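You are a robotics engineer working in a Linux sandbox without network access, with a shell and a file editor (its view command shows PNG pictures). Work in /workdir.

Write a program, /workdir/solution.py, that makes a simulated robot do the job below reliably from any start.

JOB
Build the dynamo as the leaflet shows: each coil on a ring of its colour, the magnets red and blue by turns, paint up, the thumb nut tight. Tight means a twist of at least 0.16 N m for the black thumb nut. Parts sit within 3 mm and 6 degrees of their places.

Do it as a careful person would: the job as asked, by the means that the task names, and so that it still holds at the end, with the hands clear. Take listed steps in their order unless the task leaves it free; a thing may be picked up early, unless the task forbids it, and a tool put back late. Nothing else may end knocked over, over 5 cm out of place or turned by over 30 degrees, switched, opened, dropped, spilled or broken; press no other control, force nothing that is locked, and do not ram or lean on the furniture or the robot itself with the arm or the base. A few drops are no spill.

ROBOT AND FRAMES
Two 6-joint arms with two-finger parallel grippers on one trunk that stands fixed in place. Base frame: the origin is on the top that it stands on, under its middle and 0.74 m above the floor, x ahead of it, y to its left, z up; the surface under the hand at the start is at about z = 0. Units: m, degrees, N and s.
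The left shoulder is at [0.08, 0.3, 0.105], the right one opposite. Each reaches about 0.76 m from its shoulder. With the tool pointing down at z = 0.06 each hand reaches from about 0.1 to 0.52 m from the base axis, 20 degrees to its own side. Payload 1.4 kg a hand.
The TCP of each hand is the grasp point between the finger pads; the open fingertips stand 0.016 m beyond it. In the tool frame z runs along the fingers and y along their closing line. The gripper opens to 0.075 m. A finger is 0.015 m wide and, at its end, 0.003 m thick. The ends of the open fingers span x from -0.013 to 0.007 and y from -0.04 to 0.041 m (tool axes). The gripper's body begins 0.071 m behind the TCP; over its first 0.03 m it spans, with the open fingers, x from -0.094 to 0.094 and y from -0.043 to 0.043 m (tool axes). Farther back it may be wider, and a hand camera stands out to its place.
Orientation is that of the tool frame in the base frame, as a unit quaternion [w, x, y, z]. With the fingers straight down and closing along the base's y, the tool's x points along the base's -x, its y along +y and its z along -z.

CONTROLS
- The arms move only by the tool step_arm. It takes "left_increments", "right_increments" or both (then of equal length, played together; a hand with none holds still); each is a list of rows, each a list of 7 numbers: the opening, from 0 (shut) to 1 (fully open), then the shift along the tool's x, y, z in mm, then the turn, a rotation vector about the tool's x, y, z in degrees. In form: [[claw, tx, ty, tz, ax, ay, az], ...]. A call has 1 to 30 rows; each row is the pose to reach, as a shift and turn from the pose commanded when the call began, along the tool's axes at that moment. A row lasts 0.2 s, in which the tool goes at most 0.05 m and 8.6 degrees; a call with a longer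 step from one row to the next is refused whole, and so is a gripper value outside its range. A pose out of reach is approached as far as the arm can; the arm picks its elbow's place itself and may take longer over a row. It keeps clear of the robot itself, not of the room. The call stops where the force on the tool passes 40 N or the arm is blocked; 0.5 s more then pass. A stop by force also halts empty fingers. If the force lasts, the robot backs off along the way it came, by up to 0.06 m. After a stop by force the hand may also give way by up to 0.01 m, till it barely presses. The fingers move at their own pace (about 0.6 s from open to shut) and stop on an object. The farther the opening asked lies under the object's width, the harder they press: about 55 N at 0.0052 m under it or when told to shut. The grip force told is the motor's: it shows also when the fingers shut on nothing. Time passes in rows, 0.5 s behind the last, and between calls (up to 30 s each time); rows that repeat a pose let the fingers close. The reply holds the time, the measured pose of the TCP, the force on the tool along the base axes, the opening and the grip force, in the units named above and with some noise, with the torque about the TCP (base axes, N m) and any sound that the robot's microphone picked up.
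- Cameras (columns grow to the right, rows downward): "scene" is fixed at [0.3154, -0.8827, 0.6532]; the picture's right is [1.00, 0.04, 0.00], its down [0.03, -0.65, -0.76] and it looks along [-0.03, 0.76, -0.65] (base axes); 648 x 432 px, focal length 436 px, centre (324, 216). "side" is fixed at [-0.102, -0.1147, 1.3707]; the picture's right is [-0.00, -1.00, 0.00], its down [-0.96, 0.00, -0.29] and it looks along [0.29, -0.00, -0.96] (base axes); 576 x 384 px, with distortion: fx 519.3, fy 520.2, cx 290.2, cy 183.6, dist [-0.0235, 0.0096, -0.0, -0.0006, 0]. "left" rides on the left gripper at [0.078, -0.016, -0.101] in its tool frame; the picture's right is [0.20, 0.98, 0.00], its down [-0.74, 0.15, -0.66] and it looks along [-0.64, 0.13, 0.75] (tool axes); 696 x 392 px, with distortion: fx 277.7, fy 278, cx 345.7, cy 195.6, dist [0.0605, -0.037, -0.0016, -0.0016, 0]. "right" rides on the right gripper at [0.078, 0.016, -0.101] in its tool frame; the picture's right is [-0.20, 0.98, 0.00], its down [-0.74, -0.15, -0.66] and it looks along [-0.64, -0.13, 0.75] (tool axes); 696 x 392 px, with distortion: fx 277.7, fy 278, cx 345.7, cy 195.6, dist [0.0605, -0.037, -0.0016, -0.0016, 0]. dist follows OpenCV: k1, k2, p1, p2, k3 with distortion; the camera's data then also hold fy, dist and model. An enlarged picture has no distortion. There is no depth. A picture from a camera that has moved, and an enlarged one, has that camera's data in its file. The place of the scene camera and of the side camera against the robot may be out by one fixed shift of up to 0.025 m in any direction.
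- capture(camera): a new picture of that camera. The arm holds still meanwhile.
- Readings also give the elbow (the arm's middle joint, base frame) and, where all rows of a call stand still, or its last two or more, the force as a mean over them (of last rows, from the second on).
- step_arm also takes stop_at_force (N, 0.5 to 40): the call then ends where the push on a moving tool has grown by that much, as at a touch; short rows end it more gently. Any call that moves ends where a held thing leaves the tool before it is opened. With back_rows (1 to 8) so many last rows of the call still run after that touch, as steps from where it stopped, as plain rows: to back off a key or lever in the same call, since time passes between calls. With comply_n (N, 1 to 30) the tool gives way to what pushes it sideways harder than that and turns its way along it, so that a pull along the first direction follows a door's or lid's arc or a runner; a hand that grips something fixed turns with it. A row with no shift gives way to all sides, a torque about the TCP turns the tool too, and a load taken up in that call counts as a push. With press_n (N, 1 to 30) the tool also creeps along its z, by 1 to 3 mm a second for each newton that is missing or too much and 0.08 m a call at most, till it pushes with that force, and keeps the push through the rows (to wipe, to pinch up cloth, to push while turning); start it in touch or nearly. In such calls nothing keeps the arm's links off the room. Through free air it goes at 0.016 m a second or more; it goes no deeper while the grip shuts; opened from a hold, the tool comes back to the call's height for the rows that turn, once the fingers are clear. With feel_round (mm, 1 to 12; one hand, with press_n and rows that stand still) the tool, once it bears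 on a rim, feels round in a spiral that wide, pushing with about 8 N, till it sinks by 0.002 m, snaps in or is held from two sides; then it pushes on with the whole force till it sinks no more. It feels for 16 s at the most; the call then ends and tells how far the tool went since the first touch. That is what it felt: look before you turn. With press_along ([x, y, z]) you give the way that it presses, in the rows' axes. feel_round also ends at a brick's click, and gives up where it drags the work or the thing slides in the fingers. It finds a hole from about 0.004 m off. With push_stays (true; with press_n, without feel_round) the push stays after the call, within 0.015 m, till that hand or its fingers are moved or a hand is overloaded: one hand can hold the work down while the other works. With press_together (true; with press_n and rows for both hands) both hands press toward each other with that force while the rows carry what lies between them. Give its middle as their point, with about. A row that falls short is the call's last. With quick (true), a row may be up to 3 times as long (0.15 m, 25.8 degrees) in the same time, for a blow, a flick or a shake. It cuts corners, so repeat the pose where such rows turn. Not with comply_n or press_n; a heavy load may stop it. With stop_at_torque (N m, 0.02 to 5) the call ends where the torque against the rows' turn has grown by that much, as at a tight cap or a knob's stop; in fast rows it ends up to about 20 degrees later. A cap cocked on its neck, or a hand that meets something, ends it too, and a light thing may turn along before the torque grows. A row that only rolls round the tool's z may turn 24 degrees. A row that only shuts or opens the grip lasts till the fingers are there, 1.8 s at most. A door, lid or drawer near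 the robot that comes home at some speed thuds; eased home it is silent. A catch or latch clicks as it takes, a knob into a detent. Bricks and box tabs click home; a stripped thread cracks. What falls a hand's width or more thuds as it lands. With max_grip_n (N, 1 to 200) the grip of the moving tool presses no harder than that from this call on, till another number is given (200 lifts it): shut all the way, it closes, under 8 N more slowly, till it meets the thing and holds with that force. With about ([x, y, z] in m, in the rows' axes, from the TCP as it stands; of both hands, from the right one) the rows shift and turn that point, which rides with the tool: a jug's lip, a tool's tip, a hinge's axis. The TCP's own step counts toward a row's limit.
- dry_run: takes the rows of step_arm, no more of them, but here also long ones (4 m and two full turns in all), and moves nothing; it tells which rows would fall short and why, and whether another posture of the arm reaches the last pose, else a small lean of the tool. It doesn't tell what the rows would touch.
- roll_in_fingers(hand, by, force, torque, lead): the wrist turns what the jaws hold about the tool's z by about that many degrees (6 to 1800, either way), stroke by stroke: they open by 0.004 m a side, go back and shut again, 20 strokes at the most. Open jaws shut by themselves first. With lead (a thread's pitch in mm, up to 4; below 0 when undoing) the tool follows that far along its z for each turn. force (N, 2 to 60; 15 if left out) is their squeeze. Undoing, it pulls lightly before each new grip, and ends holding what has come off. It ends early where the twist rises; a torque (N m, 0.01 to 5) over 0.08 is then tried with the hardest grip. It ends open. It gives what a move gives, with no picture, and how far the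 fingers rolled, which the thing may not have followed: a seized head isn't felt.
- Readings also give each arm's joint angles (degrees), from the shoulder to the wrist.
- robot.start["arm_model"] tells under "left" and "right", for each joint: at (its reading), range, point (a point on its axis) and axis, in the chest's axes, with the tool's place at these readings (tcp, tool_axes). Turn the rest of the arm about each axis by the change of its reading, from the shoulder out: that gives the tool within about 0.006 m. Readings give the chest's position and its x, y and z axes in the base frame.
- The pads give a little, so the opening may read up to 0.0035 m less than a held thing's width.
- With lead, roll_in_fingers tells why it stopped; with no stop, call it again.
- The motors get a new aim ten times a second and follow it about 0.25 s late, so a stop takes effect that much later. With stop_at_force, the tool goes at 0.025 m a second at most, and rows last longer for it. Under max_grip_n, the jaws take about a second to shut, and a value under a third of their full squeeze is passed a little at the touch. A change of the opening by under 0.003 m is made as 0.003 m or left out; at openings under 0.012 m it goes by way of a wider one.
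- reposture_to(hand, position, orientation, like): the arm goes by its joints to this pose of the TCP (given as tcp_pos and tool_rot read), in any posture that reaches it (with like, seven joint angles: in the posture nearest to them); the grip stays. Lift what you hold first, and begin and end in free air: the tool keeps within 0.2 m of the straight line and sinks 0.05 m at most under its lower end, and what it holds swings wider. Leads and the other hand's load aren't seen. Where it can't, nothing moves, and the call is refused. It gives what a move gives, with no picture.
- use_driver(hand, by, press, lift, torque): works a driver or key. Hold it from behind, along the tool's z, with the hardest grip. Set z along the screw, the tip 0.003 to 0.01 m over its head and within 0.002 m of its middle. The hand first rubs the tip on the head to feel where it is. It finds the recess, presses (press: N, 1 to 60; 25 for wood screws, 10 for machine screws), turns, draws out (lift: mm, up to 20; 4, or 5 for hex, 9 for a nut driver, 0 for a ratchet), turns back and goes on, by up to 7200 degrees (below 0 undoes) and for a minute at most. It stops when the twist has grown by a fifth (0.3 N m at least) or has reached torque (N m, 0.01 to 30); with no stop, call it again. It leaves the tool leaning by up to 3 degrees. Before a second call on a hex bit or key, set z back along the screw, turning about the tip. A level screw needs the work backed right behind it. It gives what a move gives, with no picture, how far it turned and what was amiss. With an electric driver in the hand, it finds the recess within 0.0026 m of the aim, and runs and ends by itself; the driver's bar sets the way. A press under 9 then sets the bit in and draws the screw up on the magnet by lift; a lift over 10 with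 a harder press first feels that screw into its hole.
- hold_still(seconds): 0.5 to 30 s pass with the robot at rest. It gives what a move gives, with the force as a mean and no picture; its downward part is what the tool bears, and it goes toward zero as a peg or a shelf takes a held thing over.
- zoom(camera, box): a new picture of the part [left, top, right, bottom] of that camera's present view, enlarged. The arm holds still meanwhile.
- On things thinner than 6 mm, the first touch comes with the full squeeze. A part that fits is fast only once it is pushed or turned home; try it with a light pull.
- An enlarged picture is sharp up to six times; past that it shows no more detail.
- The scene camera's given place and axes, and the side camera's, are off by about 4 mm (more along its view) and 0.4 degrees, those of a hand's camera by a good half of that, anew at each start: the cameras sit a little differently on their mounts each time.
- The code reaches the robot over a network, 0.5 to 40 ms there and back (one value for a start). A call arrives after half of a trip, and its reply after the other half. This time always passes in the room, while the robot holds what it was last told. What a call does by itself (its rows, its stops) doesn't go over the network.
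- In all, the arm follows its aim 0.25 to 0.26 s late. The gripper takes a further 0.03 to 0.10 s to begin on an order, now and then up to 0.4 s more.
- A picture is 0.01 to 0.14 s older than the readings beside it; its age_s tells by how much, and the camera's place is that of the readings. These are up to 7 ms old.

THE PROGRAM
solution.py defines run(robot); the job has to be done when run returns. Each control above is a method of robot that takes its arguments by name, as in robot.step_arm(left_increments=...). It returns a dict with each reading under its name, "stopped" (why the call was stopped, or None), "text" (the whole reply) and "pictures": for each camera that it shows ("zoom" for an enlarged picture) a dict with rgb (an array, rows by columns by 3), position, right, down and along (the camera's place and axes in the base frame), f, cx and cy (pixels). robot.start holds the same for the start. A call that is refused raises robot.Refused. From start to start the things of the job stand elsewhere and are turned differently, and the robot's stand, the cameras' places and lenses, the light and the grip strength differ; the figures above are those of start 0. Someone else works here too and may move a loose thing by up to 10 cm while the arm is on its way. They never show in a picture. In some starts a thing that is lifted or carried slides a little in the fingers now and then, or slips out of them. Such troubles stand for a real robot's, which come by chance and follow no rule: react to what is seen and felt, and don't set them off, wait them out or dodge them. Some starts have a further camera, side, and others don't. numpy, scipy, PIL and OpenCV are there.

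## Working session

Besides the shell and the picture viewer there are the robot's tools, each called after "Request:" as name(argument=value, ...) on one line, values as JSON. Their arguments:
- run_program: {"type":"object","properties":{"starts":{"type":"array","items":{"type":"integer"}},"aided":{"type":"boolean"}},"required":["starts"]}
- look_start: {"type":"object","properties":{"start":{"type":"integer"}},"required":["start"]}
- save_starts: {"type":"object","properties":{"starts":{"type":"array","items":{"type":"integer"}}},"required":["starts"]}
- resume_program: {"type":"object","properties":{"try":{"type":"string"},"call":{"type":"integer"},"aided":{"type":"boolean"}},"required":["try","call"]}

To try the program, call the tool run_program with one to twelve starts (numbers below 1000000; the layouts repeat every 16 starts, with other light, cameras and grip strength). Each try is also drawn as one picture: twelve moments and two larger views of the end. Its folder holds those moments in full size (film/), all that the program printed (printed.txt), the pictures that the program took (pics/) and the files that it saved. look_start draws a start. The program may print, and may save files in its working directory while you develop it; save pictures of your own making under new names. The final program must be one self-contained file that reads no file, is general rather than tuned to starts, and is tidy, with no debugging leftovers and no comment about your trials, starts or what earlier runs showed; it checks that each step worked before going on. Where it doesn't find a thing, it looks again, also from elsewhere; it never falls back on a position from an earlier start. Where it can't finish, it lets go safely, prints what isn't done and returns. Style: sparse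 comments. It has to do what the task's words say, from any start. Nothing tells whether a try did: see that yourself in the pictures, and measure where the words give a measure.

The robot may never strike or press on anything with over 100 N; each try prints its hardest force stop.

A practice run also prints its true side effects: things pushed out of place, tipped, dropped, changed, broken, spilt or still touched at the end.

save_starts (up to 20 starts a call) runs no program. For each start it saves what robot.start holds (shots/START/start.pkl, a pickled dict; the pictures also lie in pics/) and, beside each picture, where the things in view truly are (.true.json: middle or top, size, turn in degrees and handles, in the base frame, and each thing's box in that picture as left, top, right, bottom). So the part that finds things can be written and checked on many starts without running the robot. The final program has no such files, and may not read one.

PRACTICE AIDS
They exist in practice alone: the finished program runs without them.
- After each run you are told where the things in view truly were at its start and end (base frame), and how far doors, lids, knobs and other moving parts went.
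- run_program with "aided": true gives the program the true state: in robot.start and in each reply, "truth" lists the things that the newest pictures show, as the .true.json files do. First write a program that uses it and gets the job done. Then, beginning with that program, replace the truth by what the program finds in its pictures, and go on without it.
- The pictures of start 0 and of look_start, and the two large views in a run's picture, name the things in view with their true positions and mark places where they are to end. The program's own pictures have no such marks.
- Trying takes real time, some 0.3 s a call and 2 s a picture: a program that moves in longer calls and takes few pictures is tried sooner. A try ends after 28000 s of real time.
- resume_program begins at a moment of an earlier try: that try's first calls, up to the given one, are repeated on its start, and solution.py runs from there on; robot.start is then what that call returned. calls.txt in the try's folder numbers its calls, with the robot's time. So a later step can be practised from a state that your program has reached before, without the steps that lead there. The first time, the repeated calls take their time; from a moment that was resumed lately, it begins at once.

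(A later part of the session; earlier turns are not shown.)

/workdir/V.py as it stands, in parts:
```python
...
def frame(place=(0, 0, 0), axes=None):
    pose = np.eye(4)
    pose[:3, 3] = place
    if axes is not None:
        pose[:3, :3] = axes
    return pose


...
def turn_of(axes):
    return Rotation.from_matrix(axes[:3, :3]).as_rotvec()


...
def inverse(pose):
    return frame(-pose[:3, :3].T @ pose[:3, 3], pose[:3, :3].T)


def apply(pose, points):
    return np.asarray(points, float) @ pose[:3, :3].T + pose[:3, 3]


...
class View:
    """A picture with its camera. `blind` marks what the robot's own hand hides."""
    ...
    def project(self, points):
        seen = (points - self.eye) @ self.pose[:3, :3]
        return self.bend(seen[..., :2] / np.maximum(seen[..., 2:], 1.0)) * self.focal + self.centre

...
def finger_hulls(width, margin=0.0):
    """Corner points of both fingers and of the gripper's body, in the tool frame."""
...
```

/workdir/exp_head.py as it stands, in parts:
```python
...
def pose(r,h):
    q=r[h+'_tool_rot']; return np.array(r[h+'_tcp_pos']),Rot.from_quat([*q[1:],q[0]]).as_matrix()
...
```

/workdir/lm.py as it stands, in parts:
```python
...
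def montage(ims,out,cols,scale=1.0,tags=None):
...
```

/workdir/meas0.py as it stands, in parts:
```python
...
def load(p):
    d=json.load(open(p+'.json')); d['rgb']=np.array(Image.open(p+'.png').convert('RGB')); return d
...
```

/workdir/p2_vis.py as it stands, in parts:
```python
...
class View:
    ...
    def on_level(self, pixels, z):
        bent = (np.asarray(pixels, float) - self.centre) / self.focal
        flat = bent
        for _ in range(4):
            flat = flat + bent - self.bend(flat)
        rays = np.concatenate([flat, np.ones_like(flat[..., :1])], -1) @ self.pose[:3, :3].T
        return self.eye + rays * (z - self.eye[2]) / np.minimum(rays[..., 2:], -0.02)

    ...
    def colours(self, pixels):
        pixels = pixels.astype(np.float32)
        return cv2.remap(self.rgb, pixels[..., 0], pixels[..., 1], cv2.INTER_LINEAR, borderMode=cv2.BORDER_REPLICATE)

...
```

View /workdir/start0/pics/000_scene.png

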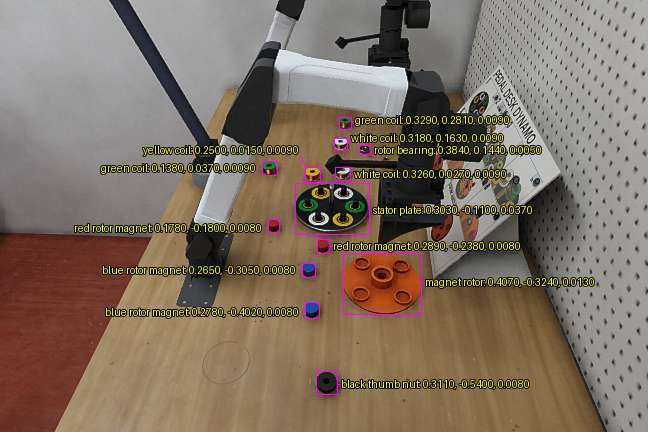

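View /workdir/start0/pics/000_side.png

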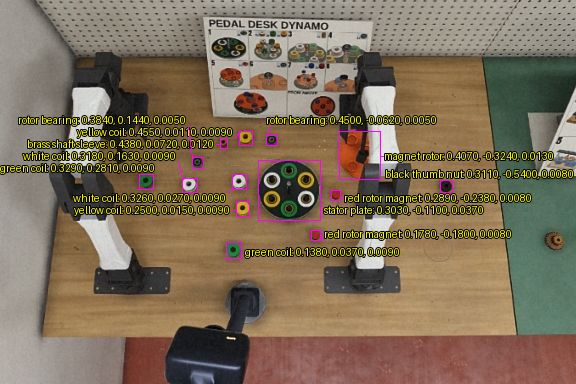

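```bash
cd /workdir && cat lay.py && python3 lay.py | head -60 && python3 - <<'E'
import pickle,json
st=pickle.load(open('shots/0/start.pkl','rb'))
print(st.keys())
print(json.dumps(st['arm_model']))
print(st['text'][:3000])
E
ls shots/0 shots/0/pics; cat shots/0/pics/000_scene.true.json | head -c 2500
```

```text
import json,glob,pickle,numpy as np
for s in range(16):
    T={}
    for f in glob.glob(f'shots/{s}/pics/*.true.json'):
        for t in json.load(open(f))['things']:
            T[(t['name'],tuple(t['centre']))]=t
    st=pickle.load(open(f'shots/{s}/start.pkl','rb'))
    print(s,len(T),list(st['pictures']),st['left_tcp_pos'],st['right_tcp_pos'],st['chest position'],st['pictures']['scene']['position'],st['pictures']['scene']['f'],st['pictures']['scene']['rgb'].shape, st['pictures'].get('side',{}).get('position'))
    print('   ',' | '.join(f"{k[0]} {k[1][0]:.3f},{k[1][1]:.3f}"+(f" t{t['tilt']}" if t['tilt'] else '')+(f" yaw{t['yaw']}" if 'stator' in k[0] else '') for k,t in sorted(T.items())))
    print('   ',set((t['name'][-6:],tuple(t['size'])) for t in T.values()))
0 16 ['scene', 'right', 'left', 'side'] [0.3986, 0.2972, 0.1365] [0.3984, -0.2971, 0.1313] [0.0001, -0.0001, 0.1049] [ 0.3154 -0.8827  0.6532] 436.4 (432, 648, 3) [-0.102  -0.1147  1.3707]
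    black thumb nut 0.311,-0.540 | blue rotor magnet 0.265,-0.305 | blue rotor magnet 0.278,-0.402 | brass shaft sleeve 0.438,0.072 | green coil 0.138,0.037 | green coil 0.329,0.281 | magnet rotor 0.407,-0.324 | red rotor magnet 0.178,-0.180 | red rotor magnet 0.289,-0.238 | rotor bearing 0.384,0.144 | rotor bearing 0.450,-0.062 | stator plate 0.303,-0.110 yaw-90.0 | white coil 0.318,0.163 | white coil 0.326,0.027 | yellow coil 0.250,0.015 | yellow coil 0.455,0.011
    {('magnet', (0.025, 0.025, 0.016)), ('e coil', (0.036, 0.036, 0.018)), ('earing', (0.03, 0.03, 0.009)), (' plate', (0.17, 0.17, 0.073)), ('n coil', (0.036, 0.036, 0.018)), ('w coil', (0.036, 0.036, 0.018)), ('sleeve', (0.018, 0.018, 0.024)), (' rotor', (0.15, 0.15, 0.026)), ('mb nut', (0.032, 0.032, 0.015))}
1 16 ['scene', 'right', 'left', 'side'] [0.3974, 0.2973, 0.132] [0.3985, -0.2975, 0.1311] [-0.0001, 0.0002, 0.105] [-0.1674 -0.8223  0.6182] 542.8 (432, 648, 3) [-0.6648 -1.6739  1.3996]
    black thumb nut 0.269,-0.449 | blue rotor magnet 0.152,-0.367 | blue rotor magnet 0.246,-0.517 | brass shaft sleeve 0.210,0.005 | dynamo leaflet 0.619,-0.154 | green coil 0.076,-0.080 | green coil 0.379,0.158 | magnet rotor 0.402,-0.419 | red rotor magnet 0.179,-0.283 | red rotor magnet 0.205,-0.432 | rotor bearing 0.478,0.022 | rotor bearing 0.503,0.092 | stator plate 0.303,-0.210 yaw-90.0 | white coil 0.157,-0.062 | yellow coil 0.307,0.146 | yellow coil 0.415,0.022
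    {('magnet', (0.025, 0.025, 0.016)), ('e coil', (0.036, 0.036, 0.018)), ('earing', (0.03, 0.03, 0.009)), (' plate', (0.17, 0.17, 0.073)), ('eaflet', (0.42, 0.193, 0.265)), ('n coil', (0.036, 0.036, 0.018)), ('w coil', (0.036, 0.036, 0.018)), ('sleeve', (0.018, 0.018, 0.024)), (' rotor', (0.15, 0.15, 0.026)), ('mb nut', (0.032, 0.032, 0.015))}
2 16 ['scene', 'right', 'left', 'side'] [0.398, 0.298, 0.1323] [0.3982, -0.2972, 0.1313] [-0.0001, -0.0, 0.1049] [-0.1526 -0.4171  0.8057] 522.6 (432, 648, 3) [ 0.2688 -0.0807  1.0364]
    black thumb nut 0.364,-0.319 | blue rotor magnet 0.039,-0.154 | blue rotor magnet 0.224,-0.232 | brass shaft sleeve 0.285,0.199 | dynamo leaflet 0.566,0.132 | green coil 0.128,0.127 | green coil 0.208,0.392 | magnet rotor 0.357,-0.144 | red rotor magnet 0.077,0.018 | red rotor magnet 0.141,-0.165 | rotor bearing 0.418,0.202 | rotor bearing 0.428,0.325 | white coil 0.199,0.251 | white coil 0.344,0.176 | yellow coil 0.306,0.261 | yellow coil 0.330,0.395
    {('magnet', (0.025, 0.025, 0.016)), ('e coil', (0.036, 0.036, 0.018)), ('earing', (0.03, 0.03, 0.009)), ('eaflet', (0.42, 0.193, 0.265)), ('n coil', (0.036, 0.036, 0.018)), ('w coil', (0.036, 0.036, 0.018)), ('sleeve', (0.018, 0.018, 0.024)), (' rotor', (0.15, 0.15, 0.026)), ('mb nut', (0.032, 0.032, 0.015))}
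3 16 ['scene', 'right', 'left', 'side'] [0.3989, 0.297, 0.1248] [0.3979, -0.2975, 0.1311] [-0.0, 0.0001, 0.105] [-0.2126 -0.5948  0.8811] 536.9 (432, 648, 3) [ 0.0575 -0.1257  1.1131]
    black thumb nut 0.441,-0.500 | blue rotor magnet 0.192,-0.423 | blue rotor magnet 0.263,-0.276 | brass shaft sleeve 0.402,0.206 | green coil 0.256,0.087 | green coil 0.330,0.063 | magnet rotor 0.393,-0.375 | red rotor magnet 0.061,-0.153 | red rotor magnet 0.162,-0.106 | rotor bearing 0.322,0.141 | rotor bearing 0.464,0.180 | stator plate 0.303,-0.110 yaw-90.0 | white coil 0.171,-0.030 | white coil 0.466,0.017 | yellow coil 0.117,0.141 | yellow coil 0.433,0.118
    {('magnet', (0.025, 0.025, 0.016)), ('e coil', (0.036, 0.036, 0.018)), ('earing', (0.03, 0.03, 0.009)), (' plate', (0.17, 0.17, 0.073)), ('n coil', (0.036, 0.036, 0.018)), ('w coil', (0.036, 0.036, 0.018)), ('sleeve', (0.018, 0.018, 0.024)), (' rotor', (0.15, 0.15, 0.026)), ('mb nut', (0.032, 0.032, 0.015))}
4 16 ['scene', 'right', 'left', 'side'] [0.3968, 0.2974, 0.1333] [0.3987, -0.2974, 0.1314] [0.0001, -0.0, 0.105] [-0.2981  0.5692  0.7207] 538.5 (432, 648, 3) [-0.1794  0.3275  1.3622]
    black thumb nut 0.310,-0.351 | blue rotor magnet 0.238,-0.258 | blue rotor magnet 0.275,-0.159 | brass shaft sleeve 0.142,0.397 | green coil 0.174,0.134 | green coil 0.403,0.378 | magnet rotor 0.392,-0.103 | red rotor magnet 0.134,0.008 | red rotor magnet 0.194,-0.091 | rotor bearing 0.444,0.035 | rotor bearing 0.580,0.365 | stator plate 0.303,0.090 yaw-90.0 | white coil 0.240,0.268 | white coil 0.448,0.179 | yellow coil 0.222,0.365 | yellow coil 0.319,0.317
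    {('magnet', (0.025, 0.025, 0.016)), ('e coil', (0.036, 0.036, 0.018)), ('earing', (0.03, 0.03, 0.009)), (' plate', (0.17, 0.17, 0.073)), ('n coil', (0.036, 0.036, 0.018)), ('w coil', (0.036, 0.036, 0.018)), ('sleeve', (0.018, 0.018, 0.024)), (' rotor', (0.15, 0.15, 0.026)), ('mb nut', (0.032, 0.032, 0.015))}
5 16 ['scene', 'right', 'left', 'side'] [0.3994, 0.2971, 0.1222] [0.4001, -0.2981, 0.1308] [-0.0001, -0.0001, 0.105] [-0.1394 -0.4051  0.8052] 478.2 (432, 648, 3) [0.3245 0.2945 1.3998]
    black thumb nut 0.256,-0.260 | blue rotor magnet 0.117,-0.222 | blue rotor magnet 0.188,-0.134 | brass shaft sleeve 0.526,0.369 | green coil 0.122,0.148 | green coil 0.342,0.392 | magnet rotor 0.378,-0.149 | red rotor magnet 0.101,-0.026 | red rotor magnet 0.205,-0.025 | rotor bearing 0.395,0.476 | rotor bearing 0.455,0.168 | stator plate 0.303,0.090 yaw-90.0 | white coil 0.179,0.326 | white coil 0.405,0.258 | yellow coil 0.192,0.440 | yellow coil 0.369,0.324
    {('magnet', (0.025, 0.025, 0.016)), ('e coil', (0.036, 0.036, 0.018)), ('earing', (0.03, 0.03, 0.009)), (' plate', (0.17, 0.17, 0.073)), ('n coil', (0.036, 0.036, 0.018)), ('w coil', (0.036, 0.036, 0.018)), ('sleeve', (0.018, 0.018, 0.024)), (' rotor', (0.15, 0.15, 0.026)), ('mb nut', (0.032, 0.032, 0.015))}
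6 16 ['scene', 'right', 'left', 'side'] [0.3993, 0.2974, 0.119] [0.3988, -0.2979, 0.1309] [0.0001, -0.0001, 0.1051] [-0.1389 -0.529   0.741 ] 495.0 (432, 648, 3) [0.1132 0.0056 1.0359]
    black thumb nut 0.333,-0.359 | blue rotor magnet 0.259,-0.358 | blue rotor magnet 0.279,-0.152 | brass shaft sleeve 0.465,0.000 | green coil 0.300,0.117 | green coil 0.332,0.220 | magnet rotor 0.418,-0.241 | red rotor magnet 0.121,-0.041 | red rotor magnet 0.213,-0.206 | rotor bearing 0.283,0.342 | rotor bearing 0.497,0.332 | stator plate 0.303,-0.010 yaw-90.0 | white coil 0.210,0.163 | white coil 0.432,0.192 | yellow coil 0.350,0.296 | yellow coil 0.362,0.138
    {('magnet', (0.025, 0.025, 0.016)), ('e coil', (0.036, 0.036, 0.018)), ('earing', (0.03, 0.03, 0.009)), (' plate', (0.17, 0.17, 0.073)), ('n coil', (0.036, 0.036, 0.018)), ('w coil', (0.036, 0.036, 0.018)), ('sleeve', (0.018, 0.018, 0.024)), (' rotor', (0.15, 0.15, 0.026)), ('mb nut', (0.032, 0.032, 0.015))}
7 16 ['scene', 'right', 'left', 'side'] [0.3989, 0.2973, 0.133] [0.3977, -0.2977, 0.1318] [0.0001, 0.0001, 0.105] [-0.1195 -0.4818  0.8466] 492.6 (432, 648, 3) [0.022  0.2437 0.9822]
    black thumb nut 0.296,-0.408 | blue rotor magnet 0.181,-0.318 | blue rotor magnet 0.206,-0.391 | brass shaft sleeve 0.421,0.009 | green coil 0.147,0.115 | green coil 0.203,0.344 | magnet rotor 0.331,-0.282 | red rotor magnet 0.065,-0.155 | red rotor magnet 0.139,-0.192 | rotor bearing 0.273,0.123 | rotor bearing 0.410,-0.070 | stator plate 0.253,-0.060 yaw-90.0 | white coil 0.358,0.076 | white coil 0.360,0.195 | yellow coil 0.206,0.108 | yellow coil 0.242,0.248
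    {('magnet', (0.025, 0.025, 0.016)), ('e coil', (0.036, 0.036, 0.018)), ('earing', (0.03, 0.03, 0.009)), (' plate', (0.17, 0.17, 0.073)), ('n coil', (0.036, 0.036, 0.018)), ('w coil', (0.036, 0.036, 0.018)), ('sleeve', (0.018, 0.018, 0.024)), (' rotor', (0.15, 0.15, 0.026)), ('mb nut', (0.032, 0.032, 0.015))}
8 16 ['scene', 'right', 'left', 'side'] [0.3991, 0.2974, 0.1263] [0.3996, -0.2975, 0.1308] [-0.0002, 0.0, 0.105] [-0.2519 -0.5281  0.8081] 579.9 (432, 648, 3) [-0.0188 -0.0053  1.08  ]
    black thumb nut 0.404,-0.381 | blue rotor magnet 0.051,-0.100 | blue rotor magnet 0.340,-0.412 | brass shaft sleeve 0.418,0.315 | dynamo leaflet 0.605,-0.077 | green coil 0.284,0.132 | green coil 0.508,0.189 | magnet rotor 0.405,-0.231 | red rotor magnet 0.138,-0.070 | red rotor magnet 0.217,-0.135 | rotor bearing 0.098,0.047 | rotor bearing 0.428,0.377 | white coil 0.157,0.199 | white coil 0.442,0.048 | yellow coil 0.189,0.374 | yellow coil 0.366,0.239
    {('magnet', (0.025, 0.025, 0.016)), ('e coil', (0.036, 0.036, 0.018)), ('earing', (0.03, 0.03, 0.009)), ('eaflet', (0.42, 0.193, 0.265)), ('n coil', (0.036, 0.036, 0.018)), ('w coil', (0.036, 0.036, 0.018)), ('sleeve', (0.018, 0.018, 0.024)), (' rotor', (0.15, 0.15, 0.026)), ('mb nut', (0.032, 0.032, 0.015))}
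9 16 ['scene', 'right', 'left', 'side'] [0.3995, 0.2974, 0.1189] [0.3997, -0.2979, 0.1306] [-0.0001, 0.0, 0.105] [-0.1115  0.3986  0.9151] 471.4 (432, 648, 3) [-0.2962 -0.2031  1.3856]
    black thumb nut 0.418,-0.525 | blue rotor magnet 0.153,-0.407 | blue rotor magnet 0.340,-0.425 | brass shaft sleeve 0.401,0.028 | dynamo leaflet 0.570,-0.114 | green coil 0.245,0.020 | green coil 0.275,0.127 | magnet rotor 0.364,-0.291 | red rotor magnet 0.054,-0.155 | red rotor magnet 0.211,-0.353 | rotor bearing 0.118,0.017 | rotor bearing 0.387,-0.080 | white coil 0.195,0.149 | white coil 0.304,0.054 | yellow coil 0.138,0.249 | yellow coil 0.374,0.130
    {('magnet', (0.025, 0.025, 0.016)), ('e coil', (0.036, 0.036, 0.018)), ('earing', (0.03, 0.03, 0.009)), ('eaflet', (0.42, 0.193, 0.265)), ('n coil', (0.036, 0.036, 0.018)), ('w coil', (0.036, 0.036, 0.018)), ('sleeve', (0.018, 0.018, 0.024)), (' rotor', (0.15, 0.15, 0.026)), ('mb nut', (0.032, 0.032, 0.015))}
10 16 ['scene', 'right', 'left', 'side'] [0.3992, 0.2973, 0.1229] [0.3995, -0.2975, 0.1307] [-0.0001, 0.0001, 0.1049] [-0.0735 -0.4335  0.9335] 487.5 (432, 648, 3) [ 0.6014 -0.269   1.3861]
    black thumb nut 0.469,-0.387 | blue rotor magnet 0.049,-0.109 | blue rotor magnet 0.268,-0.378 | brass shaft sleeve 0.262,0.352 | green coil 0.115,0.158 | green coil 0.365,0.226 | magnet rotor 0.396,-0.220 | red rotor magnet 0.157,-0.098 | red rotor magnet 0.191,-0.173 | rotor bearing 0.266,0.207 | rotor bearing 0.467,0.257 | stator plate 0.303,-0.010 yaw-90.0 | white coil 0.235,0.126 | white coil 0.319,0.135 | yellow coil 0.277,0.413 | yellow coil 0.329,0.288
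    {('magnet', (0.025, 0.025, 0.016)), ('e coil', (0.036, 0.036, 0.018)), ('earing', (0.03, 0.03, 0.009)), (' plate', (0.17, 0.17, 0.073)), ('n coil', (0.036, 0.036, 0.018)), ('w coil', (0.036, 0.036, 0.018)), ('sleeve', (0.018, 0.018, 0.024)), (' rotor', (0.15, 0.15, 0.026)), ('mb nut', (0.032, 0.032, 0.015))}
11 16 ['scene', 'right', 'left', 'side'] [0.3968, 0.2975, 0.134] [0.3972, -0.2974, 0.1317] [-0.0, -0.0001, 0.1049] [-0.31   -0.6682  0.644 ] 536.9 (432, 648, 3) [-0.1864  0.1209  1.3449]
    black thumb nut 0.242,-0.469 | blue rotor magnet 0.185,-0.391 | blue rotor magnet 0.278,-0.399 | brass shaft sleeve 0.519,0.213 | green coil 0.136,0.069 | green coil 0.346,0.245 | magnet rotor 0.406,-0.300 | red rotor magnet 0.234,-0.266 | red rotor magnet 0.270,-0.318 | rotor bearing 0.220,0.212 | rotor bearing 0.447,-0.072 | stator plate 0.303,-0.110 yaw-90.0 | white coil 0.228,0.140 | white coil 0.323,0.072 | yellow coil 0.121,0.141 | yellow coil 0.453,0.087
    {('magnet', (0.025, 0.025, 0.016)), ('e coil', (0.036, 0.036, 0.018)), ('earing', (0.03, 0.03, 0.009)), (' plate', (0.17, 0.17, 0.073)), ('n coil', (0.036, 0.036, 0.018)), ('w coil', (0.036, 0.036, 0.018)), ('sleeve', (0.018, 0.018, 0.024)), (' rotor', (0.15, 0.15, 0.026)), ('mb nut', (0.032, 0.032, 0.015))}
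12 16 ['scene', 'right', 'left', 'side'] [0.3979, 0.298, 0.1333] [0.399, -0.2978, 0.1307] [-0.0001, 0.0001, 0.1051] [-0.1472  0.3619  0.9432] 511.5 (432, 648, 3) [-0.1008 -0.328   1.0608]
    black thumb nut 0.508,-0.483 | blue rotor magnet 0.154,-0.238 | blue rotor magnet 0.194,-0.354 | brass shaft sleeve 0.380,0.160 | green coil 0.178,-0.050 | green coil 0.425,0.019 | magnet rotor 0.385,-0.330 | red rotor magnet 0.223,-0.228 | red rotor magnet 0.268,-0.342 | rotor bearing 0.371,0.096 | rotor bearing 0.446,-0.102 | stator plate 0.303,-0.110 yaw-90.0 | white coil 0.188,0.026 | white coil 0.350,0.033 | yellow coil 0.142,0.187 | yellow coil 0.430,0.087
    {('magnet', (0.025, 0.025, 0.016)), ('e coil', (0.036, 0.036, 0.018)), ('earing', (0.03, 0.03, 0.009)), (' plate', (0.17, 0.17, 0.073)), ('n coil', (0.036, 0.036, 0.018)), ('w coil', (0.036, 0.036, 0.018)), ('sleeve', (0.018, 0.018, 0.024)), (' rotor', (0.15, 0.15, 0.026)), ('mb nut', (0.032, 0.032, 0.015))}
13 16 ['scene', 'right', 'left', 'side'] [0.3987, 0.297, 0.1317] [0.398, -0.2977, 0.1312] [0.0, 0.0001, 0.105] [-0.1324 -0.5568  0.7746] 525.4 (432, 648, 3) [0.0706 0.0687 1.06  ]
    black thumb nut 0.371,-0.414 | blue rotor magnet 0.187,-0.293 | blue rotor magnet 0.240,-0.234 | brass shaft sleeve 0.265,0.153 | dynamo leaflet 0.609,0.061 | green coil 0.150,0.222 | green coil 0.437,0.172 | magnet rotor 0.406,-0.268 | red rotor magnet 0.165,-0.181 | red rotor magnet 0.219,-0.125 | rotor bearing 0.369,0.315 | rotor bearing 0.471,0.075 | white coil 0.285,0.254 | white coil 0.372,0.199 | yellow coil 0.296,0.400 | yellow coil 0.323,0.141
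    {('magnet', (0.025, 0.025, 0.016)), ('e coil', (0.036, 0.036, 0.018)), ('earing', (0.03, 0.03, 0.009)), ('eaflet', (0.42, 0.193, 0.265)), ('n coil', (0.036, 0.036, 0.018)), ('w coil', (0.036, 0.036, 0.018)), ('sleeve', (0.018, 0.018, 0.024)), (' rotor', (0.15, 0.15, 0.026)), ('mb nut', (0.032, 0.032, 0.015))}
14 16 ['scene', 'right', 'left', 'side'] [0.3989, 0.2973, 0.132] [0.3987, -0.2976, 0.1314] [0.0001, -0.0, 0.1051] [-0.1967 -0.5722  0.8133] 590.2 (432, 648, 3) [-0.0767  0.3011  1.4066]
    black thumb nut 0.345,-0.349 | blue rotor magnet 0.047,-0.158 | blue rotor magnet 0.335,-0.403 | brass shaft sleeve 0.145,0.018 | green coil 0.234,0.146 | green coil 0.461,0.252 | magnet rotor 0.417,-0.190 | red rotor magnet 0.154,-0.197 | red rotor magnet 0.250,-0.141 | rotor bearing 0.217,0.373 | rotor bearing 0.549,0.372 | stator plate 0.303,-0.010 yaw-90.0 | white coil 0.235,0.216 | white coil 0.444,0.137 | yellow coil 0.313,0.381 | yellow coil 0.363,0.170
    {('magnet', (0.025, 0.025, 0.016)), ('e coil', (0.036, 0.036, 0.018)), ('earing', (0.03, 0.03, 0.009)), (' plate', (0.17, 0.17, 0.073)), ('n coil', (0.036, 0.036, 0.018)), ('w coil', (0.036, 0.036, 0.018)), ('sleeve', (0.018, 0.018, 0.024)), (' rotor', (0.15, 0.15, 0.026)), ('mb nut', (0.032, 0.032, 0.015))}
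15 16 ['scene', 'right', 'left', 'side'] [0.3989, 0.2973, 0.1251] [0.3989, -0.2973, 0.1309] [0.0001, -0.0001, 0.105] [-0.0098 -0.0587  1.0783] 456.6 (432, 648, 3) [-0.4069 -0.9516  0.9051]
    black thumb nut 0.232,-0.480 | blue rotor magnet 0.159,-0.296 | blue rotor magnet 0.270,-0.212 | brass shaft sleeve 0.475,-0.039 | green coil 0.289,0.151 | green coil 0.447,0.285 | magnet rotor 0.410,-0.226 | red rotor magnet 0.181,-0.213 | red rotor magnet 0.232,-0.147 | rotor bearing 0.280,0.211 | rotor bearing 0.400,0.151 | stator plate 0.303,-0.010 yaw-90.0 | white coil 0.169,0.202 | white coil 0.469,0.080 | yellow coil 0.109,0.157 | yellow coil 0.357,0.224
    {('magnet', (0.025, 0.025, 0.016)), ('e coil', (0.036, 0.036, 0.018)), ('earing', (0.03, 0.03, 0.009)), (' plate', (0.17, 0.17, 0.073)), ('n coil', (0.036, 0.036, 0.018)), ('w coil', (0.036, 0.036, 0.018)), ('sleeve', (0.018, 0.018, 0.024)), (' rotor', (0.15, 0.15, 0.026)), ('mb nut', (0.032, 0.032, 0.015))}
dict_keys(['stopped', 'text', 'clock', 'left_tcp_pos', 'left_tool_rot', 'left_ft_force', 'left_wrist_torque', 'left_grip_width', 'left_grasp_force', 'left_joint angles', 'left_elbow', 'right_tcp_pos', 'right_tool_rot', 'right_ft_force', 'right_wrist_torque', 'right_grip_width', 'right_grasp_force', 'right_joint angles', 'right_elbow', 'chest position', 'chest axes', 'pictures', 'arm_model'])
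{"left": {"at": [0.23, 25.02, 0.0, 71.29, 83.49, 89.64, 0.48], "range": [[-148.0, 173.0], [-88.0, 118.0], [0.0, 0.0], [2.0, 175.0], [-88.0, 88.0], [2.0, 178.0], [-118.0, 118.0]], "point": [[0.06, 0.3, -0.0409], [0.08, 0.2999, 0.0], [0.08, 0.2999, 0.0], [0.1917, 0.2994, 0.2393], [0.4418, 0.2984, 0.272], [0.4815, 0.2983, 0.1981], [0.4421, 0.2982, 0.1627]], "axis": [[0.0, 0.0, -1.0], [0.0041, 1.0, 0.0], [0.0, 0.0, 0.0], [0.0041, 1.0, 0.0], [0.0041, 1.0, 0.0], [1.0, -0.0041, 0.0034], [-0.0033, 0.0063, 1.0]], "slides": [false, false, false, false, false, false, false], "tcp": [0.3986, 0.2972, 0.0315], "tool_axes": [[-1.0, -0.0043, -0.0033], [-0.0042, 1.0, -0.0063], [0.0033, -0.0063, -1.0]]}, "right": {"at": [0.3, 24.72, 0.0, 72.93, 82.07, 89.74, 0.39], "range": [[-148.0, 173.0], [-88.0, 118.0], [0.0, 0.0], [2.0, 175.0], [-88.0, 88.0], [2.0, 178.0], [-118.0, 118.0]], "point": [[0.06, -0.3, -0.0409], [0.08, -0.2999, 0.0], [0.08, -0.2999, 0.0], [0.1904, -0.2993, 0.2399], [0.4412, -0.298, 0.2667], [0.4811, -0.2978, 0.1929], [0.4417, -0.2978, 0.1574]], "axis": [[0.0, 0.0, 1.0], [-0.0053, 1.0, 0.0], [0.0, 0.0, 0.0], [-0.0053, 1.0, 0.0], [-0.0053, 1.0, 0.0], [-1.0, -0.0053, -0.005], [0.005, 0.0046, -1.0]], "slides": [false, false, false, false, false, false, false], "tcp": [0.3984, -0.2972, 0.0262], "tool_axes": [[-1.0, 0.0015, -0.005], [0.0014, 1.0, 0.0046], [0.005, 0.0046, -1.0]]}}
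clock: 0.0
left_tcp_pos: [0.3986, 0.2972, 0.1365]
left_tool_rot: [0.002, -0.002, 1.0, -0.003]
left_ft_force: [-1.0, 0.2, -0.8]
left_wrist_torque: [0.03, 0.01, 0.01]
left_grip_width: 0.0749
left_grasp_force: 0.2
left_joint angles: [0.2, 25.0, 0.0, 71.3, 83.5, 89.6, 0.5]
left_elbow: [0.1919, 0.2991, 0.3441]
right_tcp_pos: [0.3984, -0.2971, 0.1313]
right_tool_rot: [0.002, 0.001, 1.0, 0.003]
right_ft_force: [0.1, 0.5, -0.5]
right_wrist_torque: [0.0, -0.03, 0.03]
right_grip_width: 0.0749
right_grasp_force: 0.0
right_joint angles: [0.3, 24.7, 0.0, 72.9, 82.1, 89.7, 0.4]
right_elbow: [0.19, -0.299, 0.3451]
chest position: [0.0001, -0.0001, 0.1049]
chest axes: [[1.0, 0.0, 0.0], [0.0, 1.0, 0.0], [0.0, 0.0, 1.0]]
shots/0:
pics
start.pkl

shots/0/pics:
000_left.json
000_left.png
000_left.true.json
000_right.json
000_right.png
000_right.true.json
000_scene.json
000_scene.png
000_scene.true.json
000_side.json
000_side.png
000_side.true.json
{"time_s": 0.0, "things": [{"name": "yellow coil", "centre": [0.455, 0.011, 0.009], "size": [0.036, 0.036, 0.018], "yaw": -109.0, "tilt": 0, "foot_top_z": [0.0, 0.018]}, {"name": "green coil", "centre": [0.138, 0.037, 0.009], "size": [0.036, 0.036, 0.018], "yaw": -83.0, "tilt": 0, "foot_top_z": [0.0, 0.018], "box": [262, 161, 277, 175]}, {"name": "white coil", "centre": [0.326, 0.027, 0.009], "size": [0.036, 0.036, 0.018], "yaw": -138.0, "tilt": 0, "foot_top_z": [0.0, 0.018], "box": [335, 167, 350, 180]}, {"name": "yellow coil", "centre": [0.25, 0.015, 0.009], "size": [0.036, 0.036, 0.018], "yaw": -117.0, "tilt": 0, "foot_top_z": [0.0, 0.018], "box": [305, 167, 320, 182]}, {"name": "green coil", "centre": [0.329, 0.281, 0.009], "size": [0.036, 0.036, 0.018], "yaw": 31.0, "tilt": 0, "foot_top_z": [0.0, 0.018], "box": [339, 117, 351, 129]}, {"name":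 "white coil", "centre": [0.318, 0.163, 0.009], "size": [0.036, 0.036, 0.018], "yaw": -109.0, "tilt": 0, "foot_top_z": [0.0, 0.018], "box": [334, 138, 347, 150]}, {"name": "brass shaft sleeve", "centre": [0.438, 0.072, 0.012], "size": [0.018, 0.018, 0.024], "yaw": 59.0, "tilt": 0, "foot_top_z": [0.0, 0.024]}, {"name": "rotor bearing", "centre": [0.45, -0.062, 0.005], "size": [0.03, 0.03, 0.009], "yaw": 171.0, "tilt": 0, "foot_top_z": [0.0, 0.009]}, {"name": "magnet rotor", "centre": [0.407, -0.324, 0.013], "size": [0.15, 0.15, 0.026], "yaw": -93.0, "tilt": 0, "foot_top_z": [0.0, 0.026], "box": [343, 253, 421, 314]}, {"name": "rotor bearing", "centre": [0.384, 0.144, 0.005], "size": [0.03, 0.03, 0.009], "yaw": 4.0, "tilt": 0, "foot_top_z": [0.0, 0.009], "box": [359, 145, 370, 154]}, {"name": "red rotor magnet", "centre": [0.289, -0.238, 0.008], "size": [0.025, 0.025, 0.016], "yaw": -66.0, "tilt": 0, "foot_top_z": [0.0, 0.016], "box": [317, 239, 329, 253]}, {"name": "blue rotor magnet", "centre": [0.265, -0.305, 0.008], "size": [0.025, 0.025, 0.016], "yaw": -143.0, "tilt": 0, "foot_top_z": [0.0, 0.016], "box": [302, 263, 315, 277]}, {"name": "red rotor magnet", "centre": [0.178, -0.18, 0.008], "size": [0.025, 0.025, 0.016], "yaw": 11.0, "tilt": 0, "foot_top_z": [0.0, 0.016], "box": [268, 219, 279, 232]}, {"name": "blue rotor magnet", "centre": [0.278, -0.402, 0.008], "size": [0.025, 0.025, 0.016], "yaw": 86.0, "tilt": 0, "foot_top_z": [0.0, 0.016], "box": [305, 302, 319, 318]}, {"name": "black thumb nut", "centre": [0.311, -0.54, 0.008], "size": [0.032, 0.032, 0.015], "yaw": -101.0, "tilt": 0, "foot_top_z": [0.0, 0.
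```

```bash
cd /workdir && ls runs runs/002* runs/002*/pics runs/003*/pics v | head -150
```

```text
runs:
002_start0
003_start0
004_start0
005_start10
005_start14
005_start6

runs/002_start0:
calls.txt
film
film.png
pics
printed.txt
solution.py

runs/002_start0/pics:
000_left.json
000_left.png
000_right.json
000_right.png
000_scene.json
000_scene.png
000_side.json
000_side.png
001_zoom.json
001_zoom.png
002_zoom.json
002_zoom.png
003_zoom.json
003_zoom.png
004_zoom.json
004_zoom.png
005_zoom.json
005_zoom.png
006_zoom.json
006_zoom.png
007_zoom.json
007_zoom.png
008_zoom.json
008_zoom.png
009_zoom.json
009_zoom.png
010_zoom.json
010_zoom.png
011_zoom.json
011_zoom.png

runs/003_start0/pics:
000_left.json
000_left.png
000_right.json
000_right.png
000_scene.json
000_scene.png
000_side.json
000_side.png
007_right.json
007_right.png
008_zoom.json
008_zoom.png
009_zoom.json
009_zoom.png
013_right.json
013_right.png

v:
a.png
b.png
c.png
```

```bash
cd /workdir && python3 mont.py v/a.png 3 0.8 runs/002_start0/pics/00[1-6]_zoom.png; python3 mont.py v/b.png 2 1 runs/002_start0/pics/00[7-9]_zoom.png runs/002_start0/pics/01[0-1]_zoom.png; cat lm.py mont.py
```

```text
import sys,pickle,re,cv2,numpy as np
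from PIL import Image, ImageDraw
def montage(ims,out,cols,scale=1.0,tags=None):
    ims=[Image.fromarray(np.ascontiguousarray(i)) for i in ims]
    ims=[im.resize((int(im.width*scale),int(im.height*scale)),Image.LANCZOS) for im in ims]
    w=max(i.width for i in ims);h=max(i.height for i in ims)
    M=Image.new('RGB',(w*cols,h*((len(ims)+cols-1)//cols)))
    for k,im in enumerate(ims):
        if tags: ImageDraw.Draw(im).text((3,3),str(tags[k]),fill=(0,255,255))
        M.paste(im,((k%cols)*w,(k//cols)*h))
    M.save(out)
if __name__=='__main__':
    L=pickle.load(open(sys.argv[1],'rb'))
    S=[(i,l) for i,l in enumerate(L) if re.search(sys.argv[2],l['tag']+('F' if 'dist' in l['pic'] else 'Z'))]
    montage([l['pic']['rgb'] for i,l in S],sys.argv[3],int(sys.argv[4]),float(sys.argv[5]),[f"{i} {l['tag']}" for i,l in S])
import sys
from PIL import Image, ImageDraw
def mont(files,out,cols=2,scale=1.0,label=True):
    ims=[Image.open(f).convert('RGB') for f in files]
    ims=[im.resize((int(im.width*scale),int(im.height*scale)),Image.LANCZOS) for im in ims]
    w=max(i.width for i in ims);h=max(i.height for i in ims)
    rows=(len(ims)+cols-1)//cols
    M=Image.new('RGB',(w*cols,h*rows))
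    for k,im in enumerate(ims):
        if label: ImageDraw.Draw(im).text((3,3),'/'.join(files[k].split('/')[-3:]),fill=(0,255,255))
        M.paste(im,((k%cols)*w,(k//cols)*h))
    M.save(out)
if __name__=='__main__':
    mont(sys.argv[4:],sys.argv[1],int(sys.argv[2]),float(sys.argv[3]))
```

View /workdir/v/a.png

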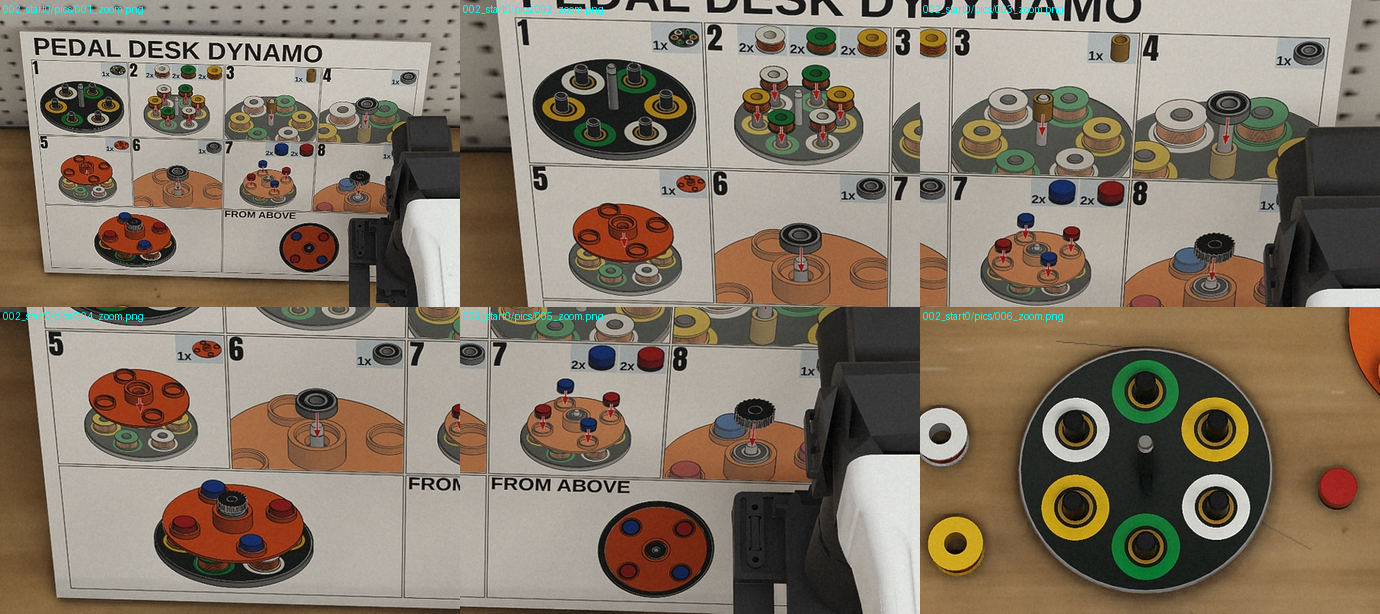

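```bash
cd /workdir && python3 - <<'E'
import pickle,numpy as np,cv2
from V import *
from lm import montage
L=pickle.load(open('runs/004_start0/log.pkl','rb'))
ims=[];tags=[]
for i in (9,11,13,14,15,16):
    l=L[i]; v=View(l['pic']); r=l['r']; h=l['cam']
    q=r[h+'_tool_rot']; T=frame(np.array(r[h+'_tcp_pos'])*1000,Rotation.from_quat([*q[1:],q[0]]).as_matrix())
    im=(255*(v.rgb/255)**.6).astype(np.uint8)
    for H in finger_hulls(r[h+'_grip_width']*1000)[:2]:
        for u in v.project(apply(T,H)): cv2.circle(im,tuple(np.round(u).astype(int).tolist()),2,(255,0,255),-1)
    ims.append(im);tags.append(f"{i} {r[h+'_grip_width']} f={v.focal[0]:.0f}")
montage(ims,'v/a.png',2,1,tags)
print(np.round(inverse(T)@v.pose,4))
E
```

```text
[[-2.047000e-01 -7.379000e-01 -6.431000e-01  7.859820e+01]
 [ 9.788000e-01 -1.546000e-01 -1.342000e-01  1.640090e+01]
 [-4.000000e-04 -6.569000e-01  7.540000e-01 -1.005826e+02]
 [ 0.000000e+00  0.000000e+00  0.000000e+00  1.000000e+00]]
```

View /workdir/v/a.png

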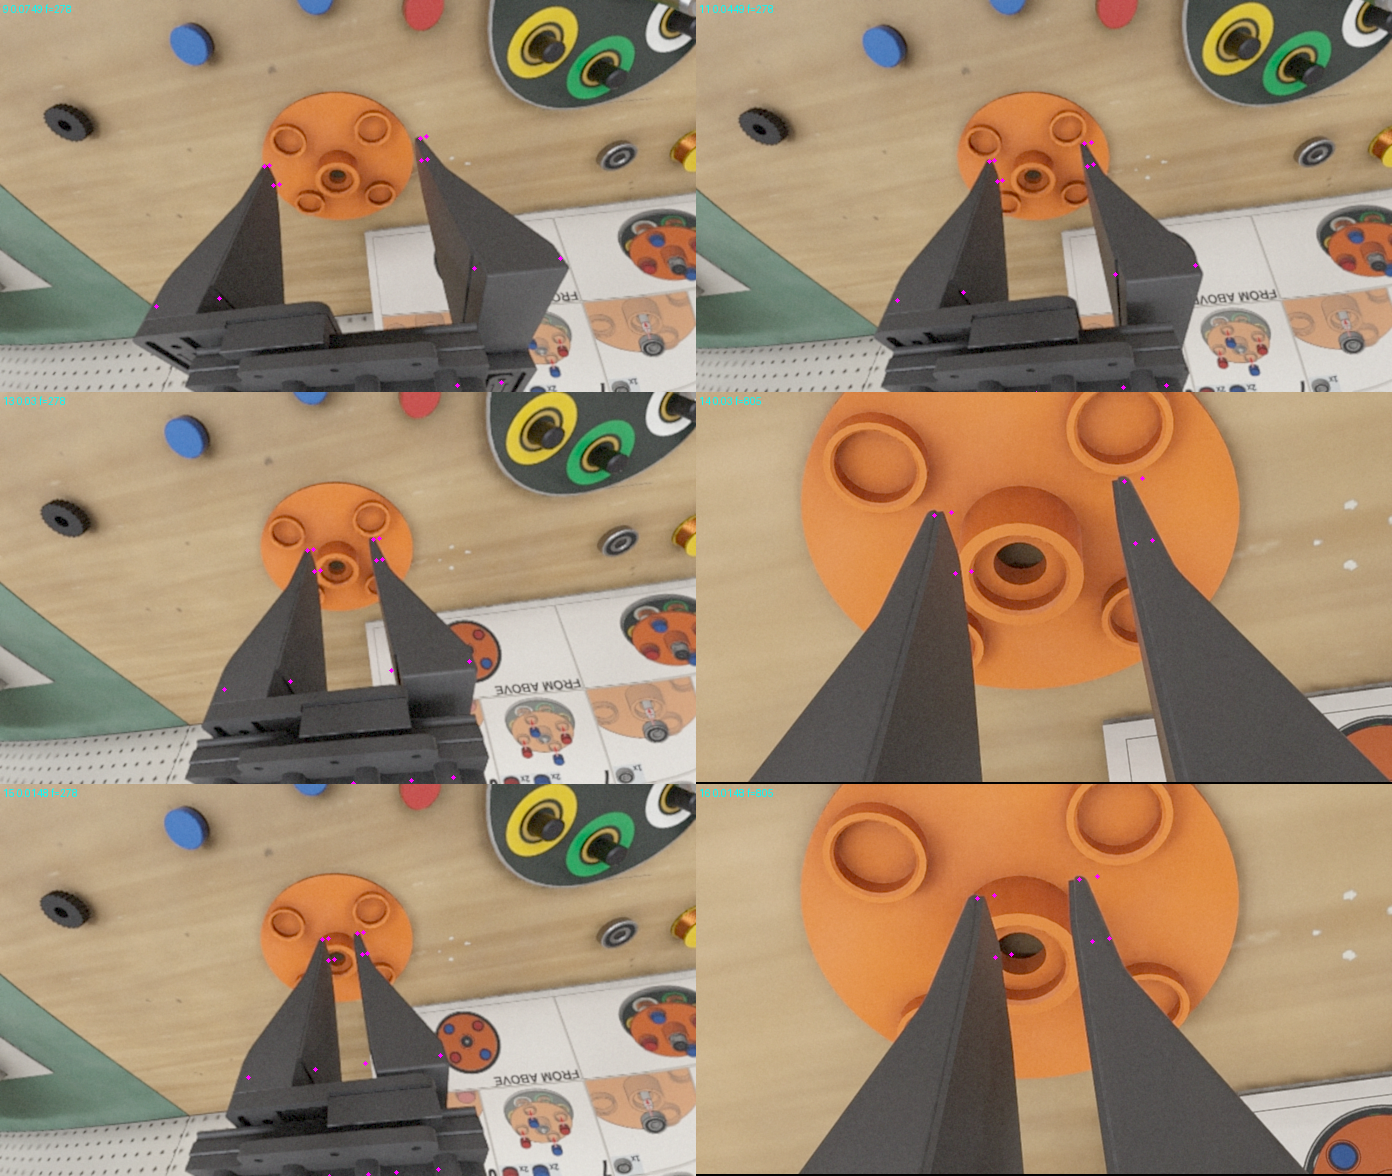

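```bash
cd /workdir && cat > fing.py <<'E'
import pickle,numpy as np,cv2
from V import *
from lm import montage
from scipy.optimize import least_squares
np.set_printoptions(precision=2,suppress=True,linewidth=200)
L=pickle.load(open('runs/004_start0/log.pkl','rb'))
def tool(r,h):
    q=r[h+'_tool_rot']; return frame(np.array(r[h+'_tcp_pos'])*1000,Rotation.from_quat([*q[1:],q[0]]).as_matrix())
ims=[]
for i in (10,12,16,38,40,44):
    l=L[i]; v=View(l['pic']); h=l['cam']; T=tool(l['r'],h); w=l['r'][h+'_grip_width']*1000
    for s in (-1,1):
        u=v.project(apply(T,(7,s*(w/2+1.5),10))).astype(int)
        im=(255*(v.rgb/255)**.55).astype(np.uint8); im=cv2.copyMakeBorder(im,100,100,100,100,0)
        ims.append(cv2.resize(im[u[1]+40:u[1]+160,u[0]+55:u[0]+145],None,fx=2.5,fy=2.5,interpolation=cv2.INTER_CUBIC))
montage(ims,'v/a.png',6,1)
for s in range(0,16,3):
    st=pickle.load(open(f'shots/{s}/start.pkl','rb'))
    for h in ('left','right'):
        M=inverse(tool(st,h))@View(st['pictures'][h]).pose
        print(s,h,M[:3,3],np.degrees(turn_of(M)))
print({k:(v if k!='rgb' else v.shape) for k,v in L[10]['pic'].items()})
E
python3 fing.py
```

```text
0 left [  78.46  -16.19 -100.62] [-34.31 -28.01  74.81]
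0 right [  78.63   16.64 -100.22] [-29.5  -36.4   96.86]
3 left [  77.26  -16.19 -100.67] [-34.38 -27.92  74.77]
3 right [  77.9    15.83 -100.04] [-29.51 -36.28  96.81]
6 left [  77.97  -16.99 -100.47] [-34.34 -27.94  74.77]
6 right [  78.39   15.83 -100.45] [-29.45 -36.2   96.76]
9 left [ 78.47 -16.08 -99.98] [-34.46 -28.03  74.7 ]
9 right [  77.4    16.23 -100.1 ] [-29.55 -36.32  96.72]
12 left [  77.9   -16.93 -100.82] [-34.3  -27.92  74.74]
12 right [  78.66   15.89 -100.41] [-29.41 -36.19  96.81]
15 left [  78.2   -17.23 -100.67] [-34.34 -27.89  74.84]
15 right [  78.86   15.69 -100.32] [-29.43 -36.17  96.86]
{'position': array([ 0.25, -0.28,  0.23]), 'right': array([ 0.2 ,  0.98, -0.01]), 'down': array([ 0.75, -0.14,  0.65]), 'along': array([ 0.64, -0.13, -0.76]), 'f': 805.4, 'cx': 349.3, 'cy': 229.0, 'age_s': 0.078, 'rgb': (390, 696, 3)}
```

View /workdir/v/a.png

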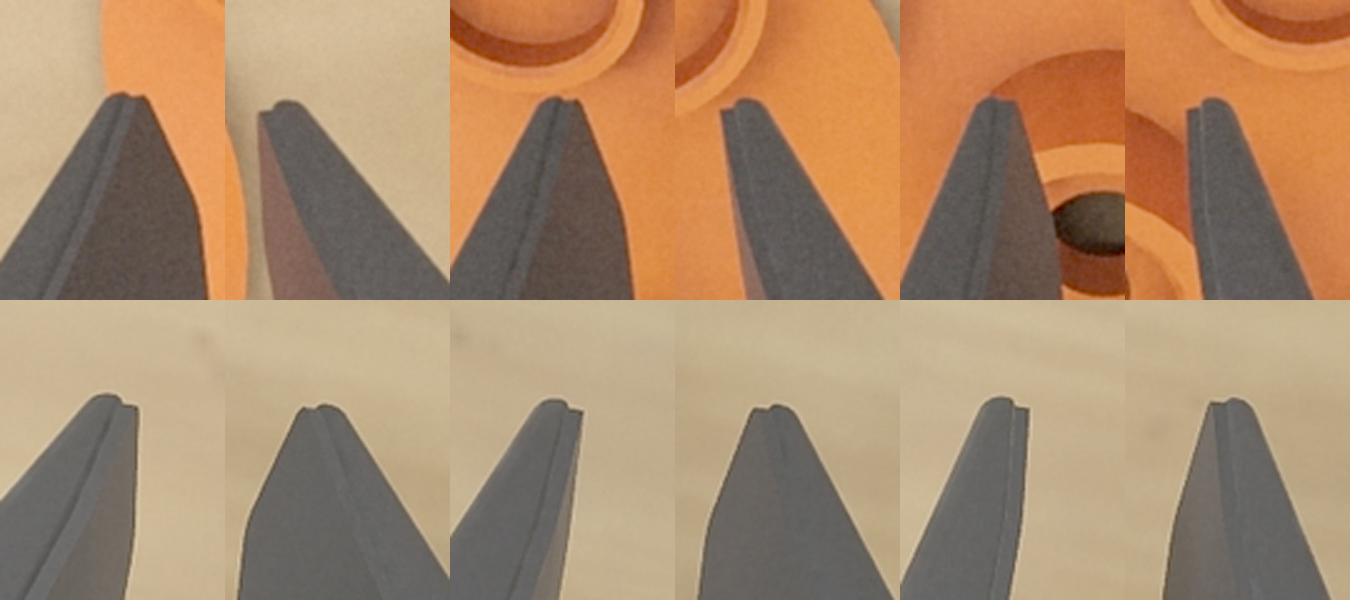

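```bash
cd /workdir && cat >> fing.py <<'E'
def edge(v,P,D,span):
    s=np.arange(-span,span,.05); px=v.project(P+s[:,None]*D)
    g=np.log(v.colours(px[None])[0].sum(-1)+30); g=v.colours(px[None])[0].sum(-1); g=cv2.GaussianBlur(g[None],(0,0),2)[0]; d=np.gradient(g); return px[np.argmax(d)]
Z=np.array([13,10,7,4,1,-2,-5.])
obs=[]
for i in (10,12,14,16,38,40,42,44):
    l=L[i]; v=View(l['pic']); h=l['cam']; T=tool(l['r'],h); w=l['r'][h+'_grip_width']*1000
    v.pose=inverse(T)@v.pose
    for s in (-1,1):
        ys=[]
        for k,z in enumerate(Z):
            px=edge(v,np.array([7,s*(w/2+3+.12*(16-z)),z]),np.array([0,s,0]),4); obs.append((h,v,w,s,k,px))
            ray=v.on_level(px,1000) if 0 else v.pose[:3,:3]@np.r_[(px-v.centre)/v.focal,1]; ys.append((v.eye+ray*(7-v.eye[0])/ray[0])[1])
        px=edge(v,np.array([7,ys[0]-s*1.5,16]),np.array([0,0,1]),5); obs.append((h,v,w,s,-1,px))
def res(x):
    out=[]
    for h,v,w,s,k,px in obs:
        e=v.eye+(x[:3] if h=='left' else x[3:6]); ray=v.pose[:3,:3]@np.r_[(px-v.centre)/v.focal,1]; P=e+ray*(7-e[0])/ray[0]
        out.append(P[2]-16 if k<0 else s*P[1]-w/2-x[6]-x[7]*(16-P[2])-x[8]*(16-P[2])**2)
    return np.array(out)
r=least_squares(res,np.zeros(9),loss='soft_l1',f_scale=.2); print(r.x,r.x[7:]*100); print(r.fun.reshape(-1,8))
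E
python3 fing.py | tail -18
```

```text
{'position': array([ 0.25, -0.28,  0.23]), 'right': array([ 0.2 ,  0.98, -0.01]), 'down': array([ 0.75, -0.14,  0.65]), 'along': array([ 0.64, -0.13, -0.76]), 'f': 805.4, 'cx': 349.3, 'cy': 229.0, 'age_s': 0.078, 'rgb': (390, 696, 3)}
[-0.75  0.73  0.78  1.66  2.27 -4.09  2.96  0.17  0.  ] [17.49  0.01]
[[-0.09 -0.11 -0.08 -0.05 -0.03 -0.06 -0.03  0.09]
 [ 0.15  0.13  0.16  0.13  0.16  0.13  0.15 -0.06]
 [ 0.07  0.05  0.08  0.11  0.08  0.11  0.08 -0.05]
 [-0.19 -0.16 -0.18 -0.2  -0.23 -0.21 -0.18  0.  ]
 [-0.05 -0.07 -0.04 -0.02 -0.04  0.03  0.    0.38]
 [-0.02  0.01  0.04  0.02 -0.01  0.02 -0.01  0.28]
 [-0.07 -0.04 -0.06  0.02 -0.01  0.01  0.03 -0.11]
 [ 0.02 -0.   -0.02  0.   -0.02 -0.05 -0.03 -0.21]
 [ 0.25  0.23  0.21  0.23  0.21  0.19  0.21  0.34]
 [-0.06 -0.08 -0.1  -0.08 -0.1  -0.12 -0.15 -0.65]
 [-0.04 -0.06 -0.03 -0.05 -0.08 -0.05 -0.08 -0.25]
 [-0.25 -0.22 -0.19 -0.16 -0.19 -0.21 -0.19 -0.65]
 [-0.06 -0.08 -0.1  -0.12 -0.09 -0.12 -0.15  0.35]
 [ 0.23  0.26  0.29  0.27  0.29  0.26  0.29  0.15]
 [ 0.07  0.05  0.03  0.01  0.03  0.01 -0.02 -0.05]
 [ 0.11  0.09  0.12  0.1   0.12  0.15  0.12  0.05]]
```

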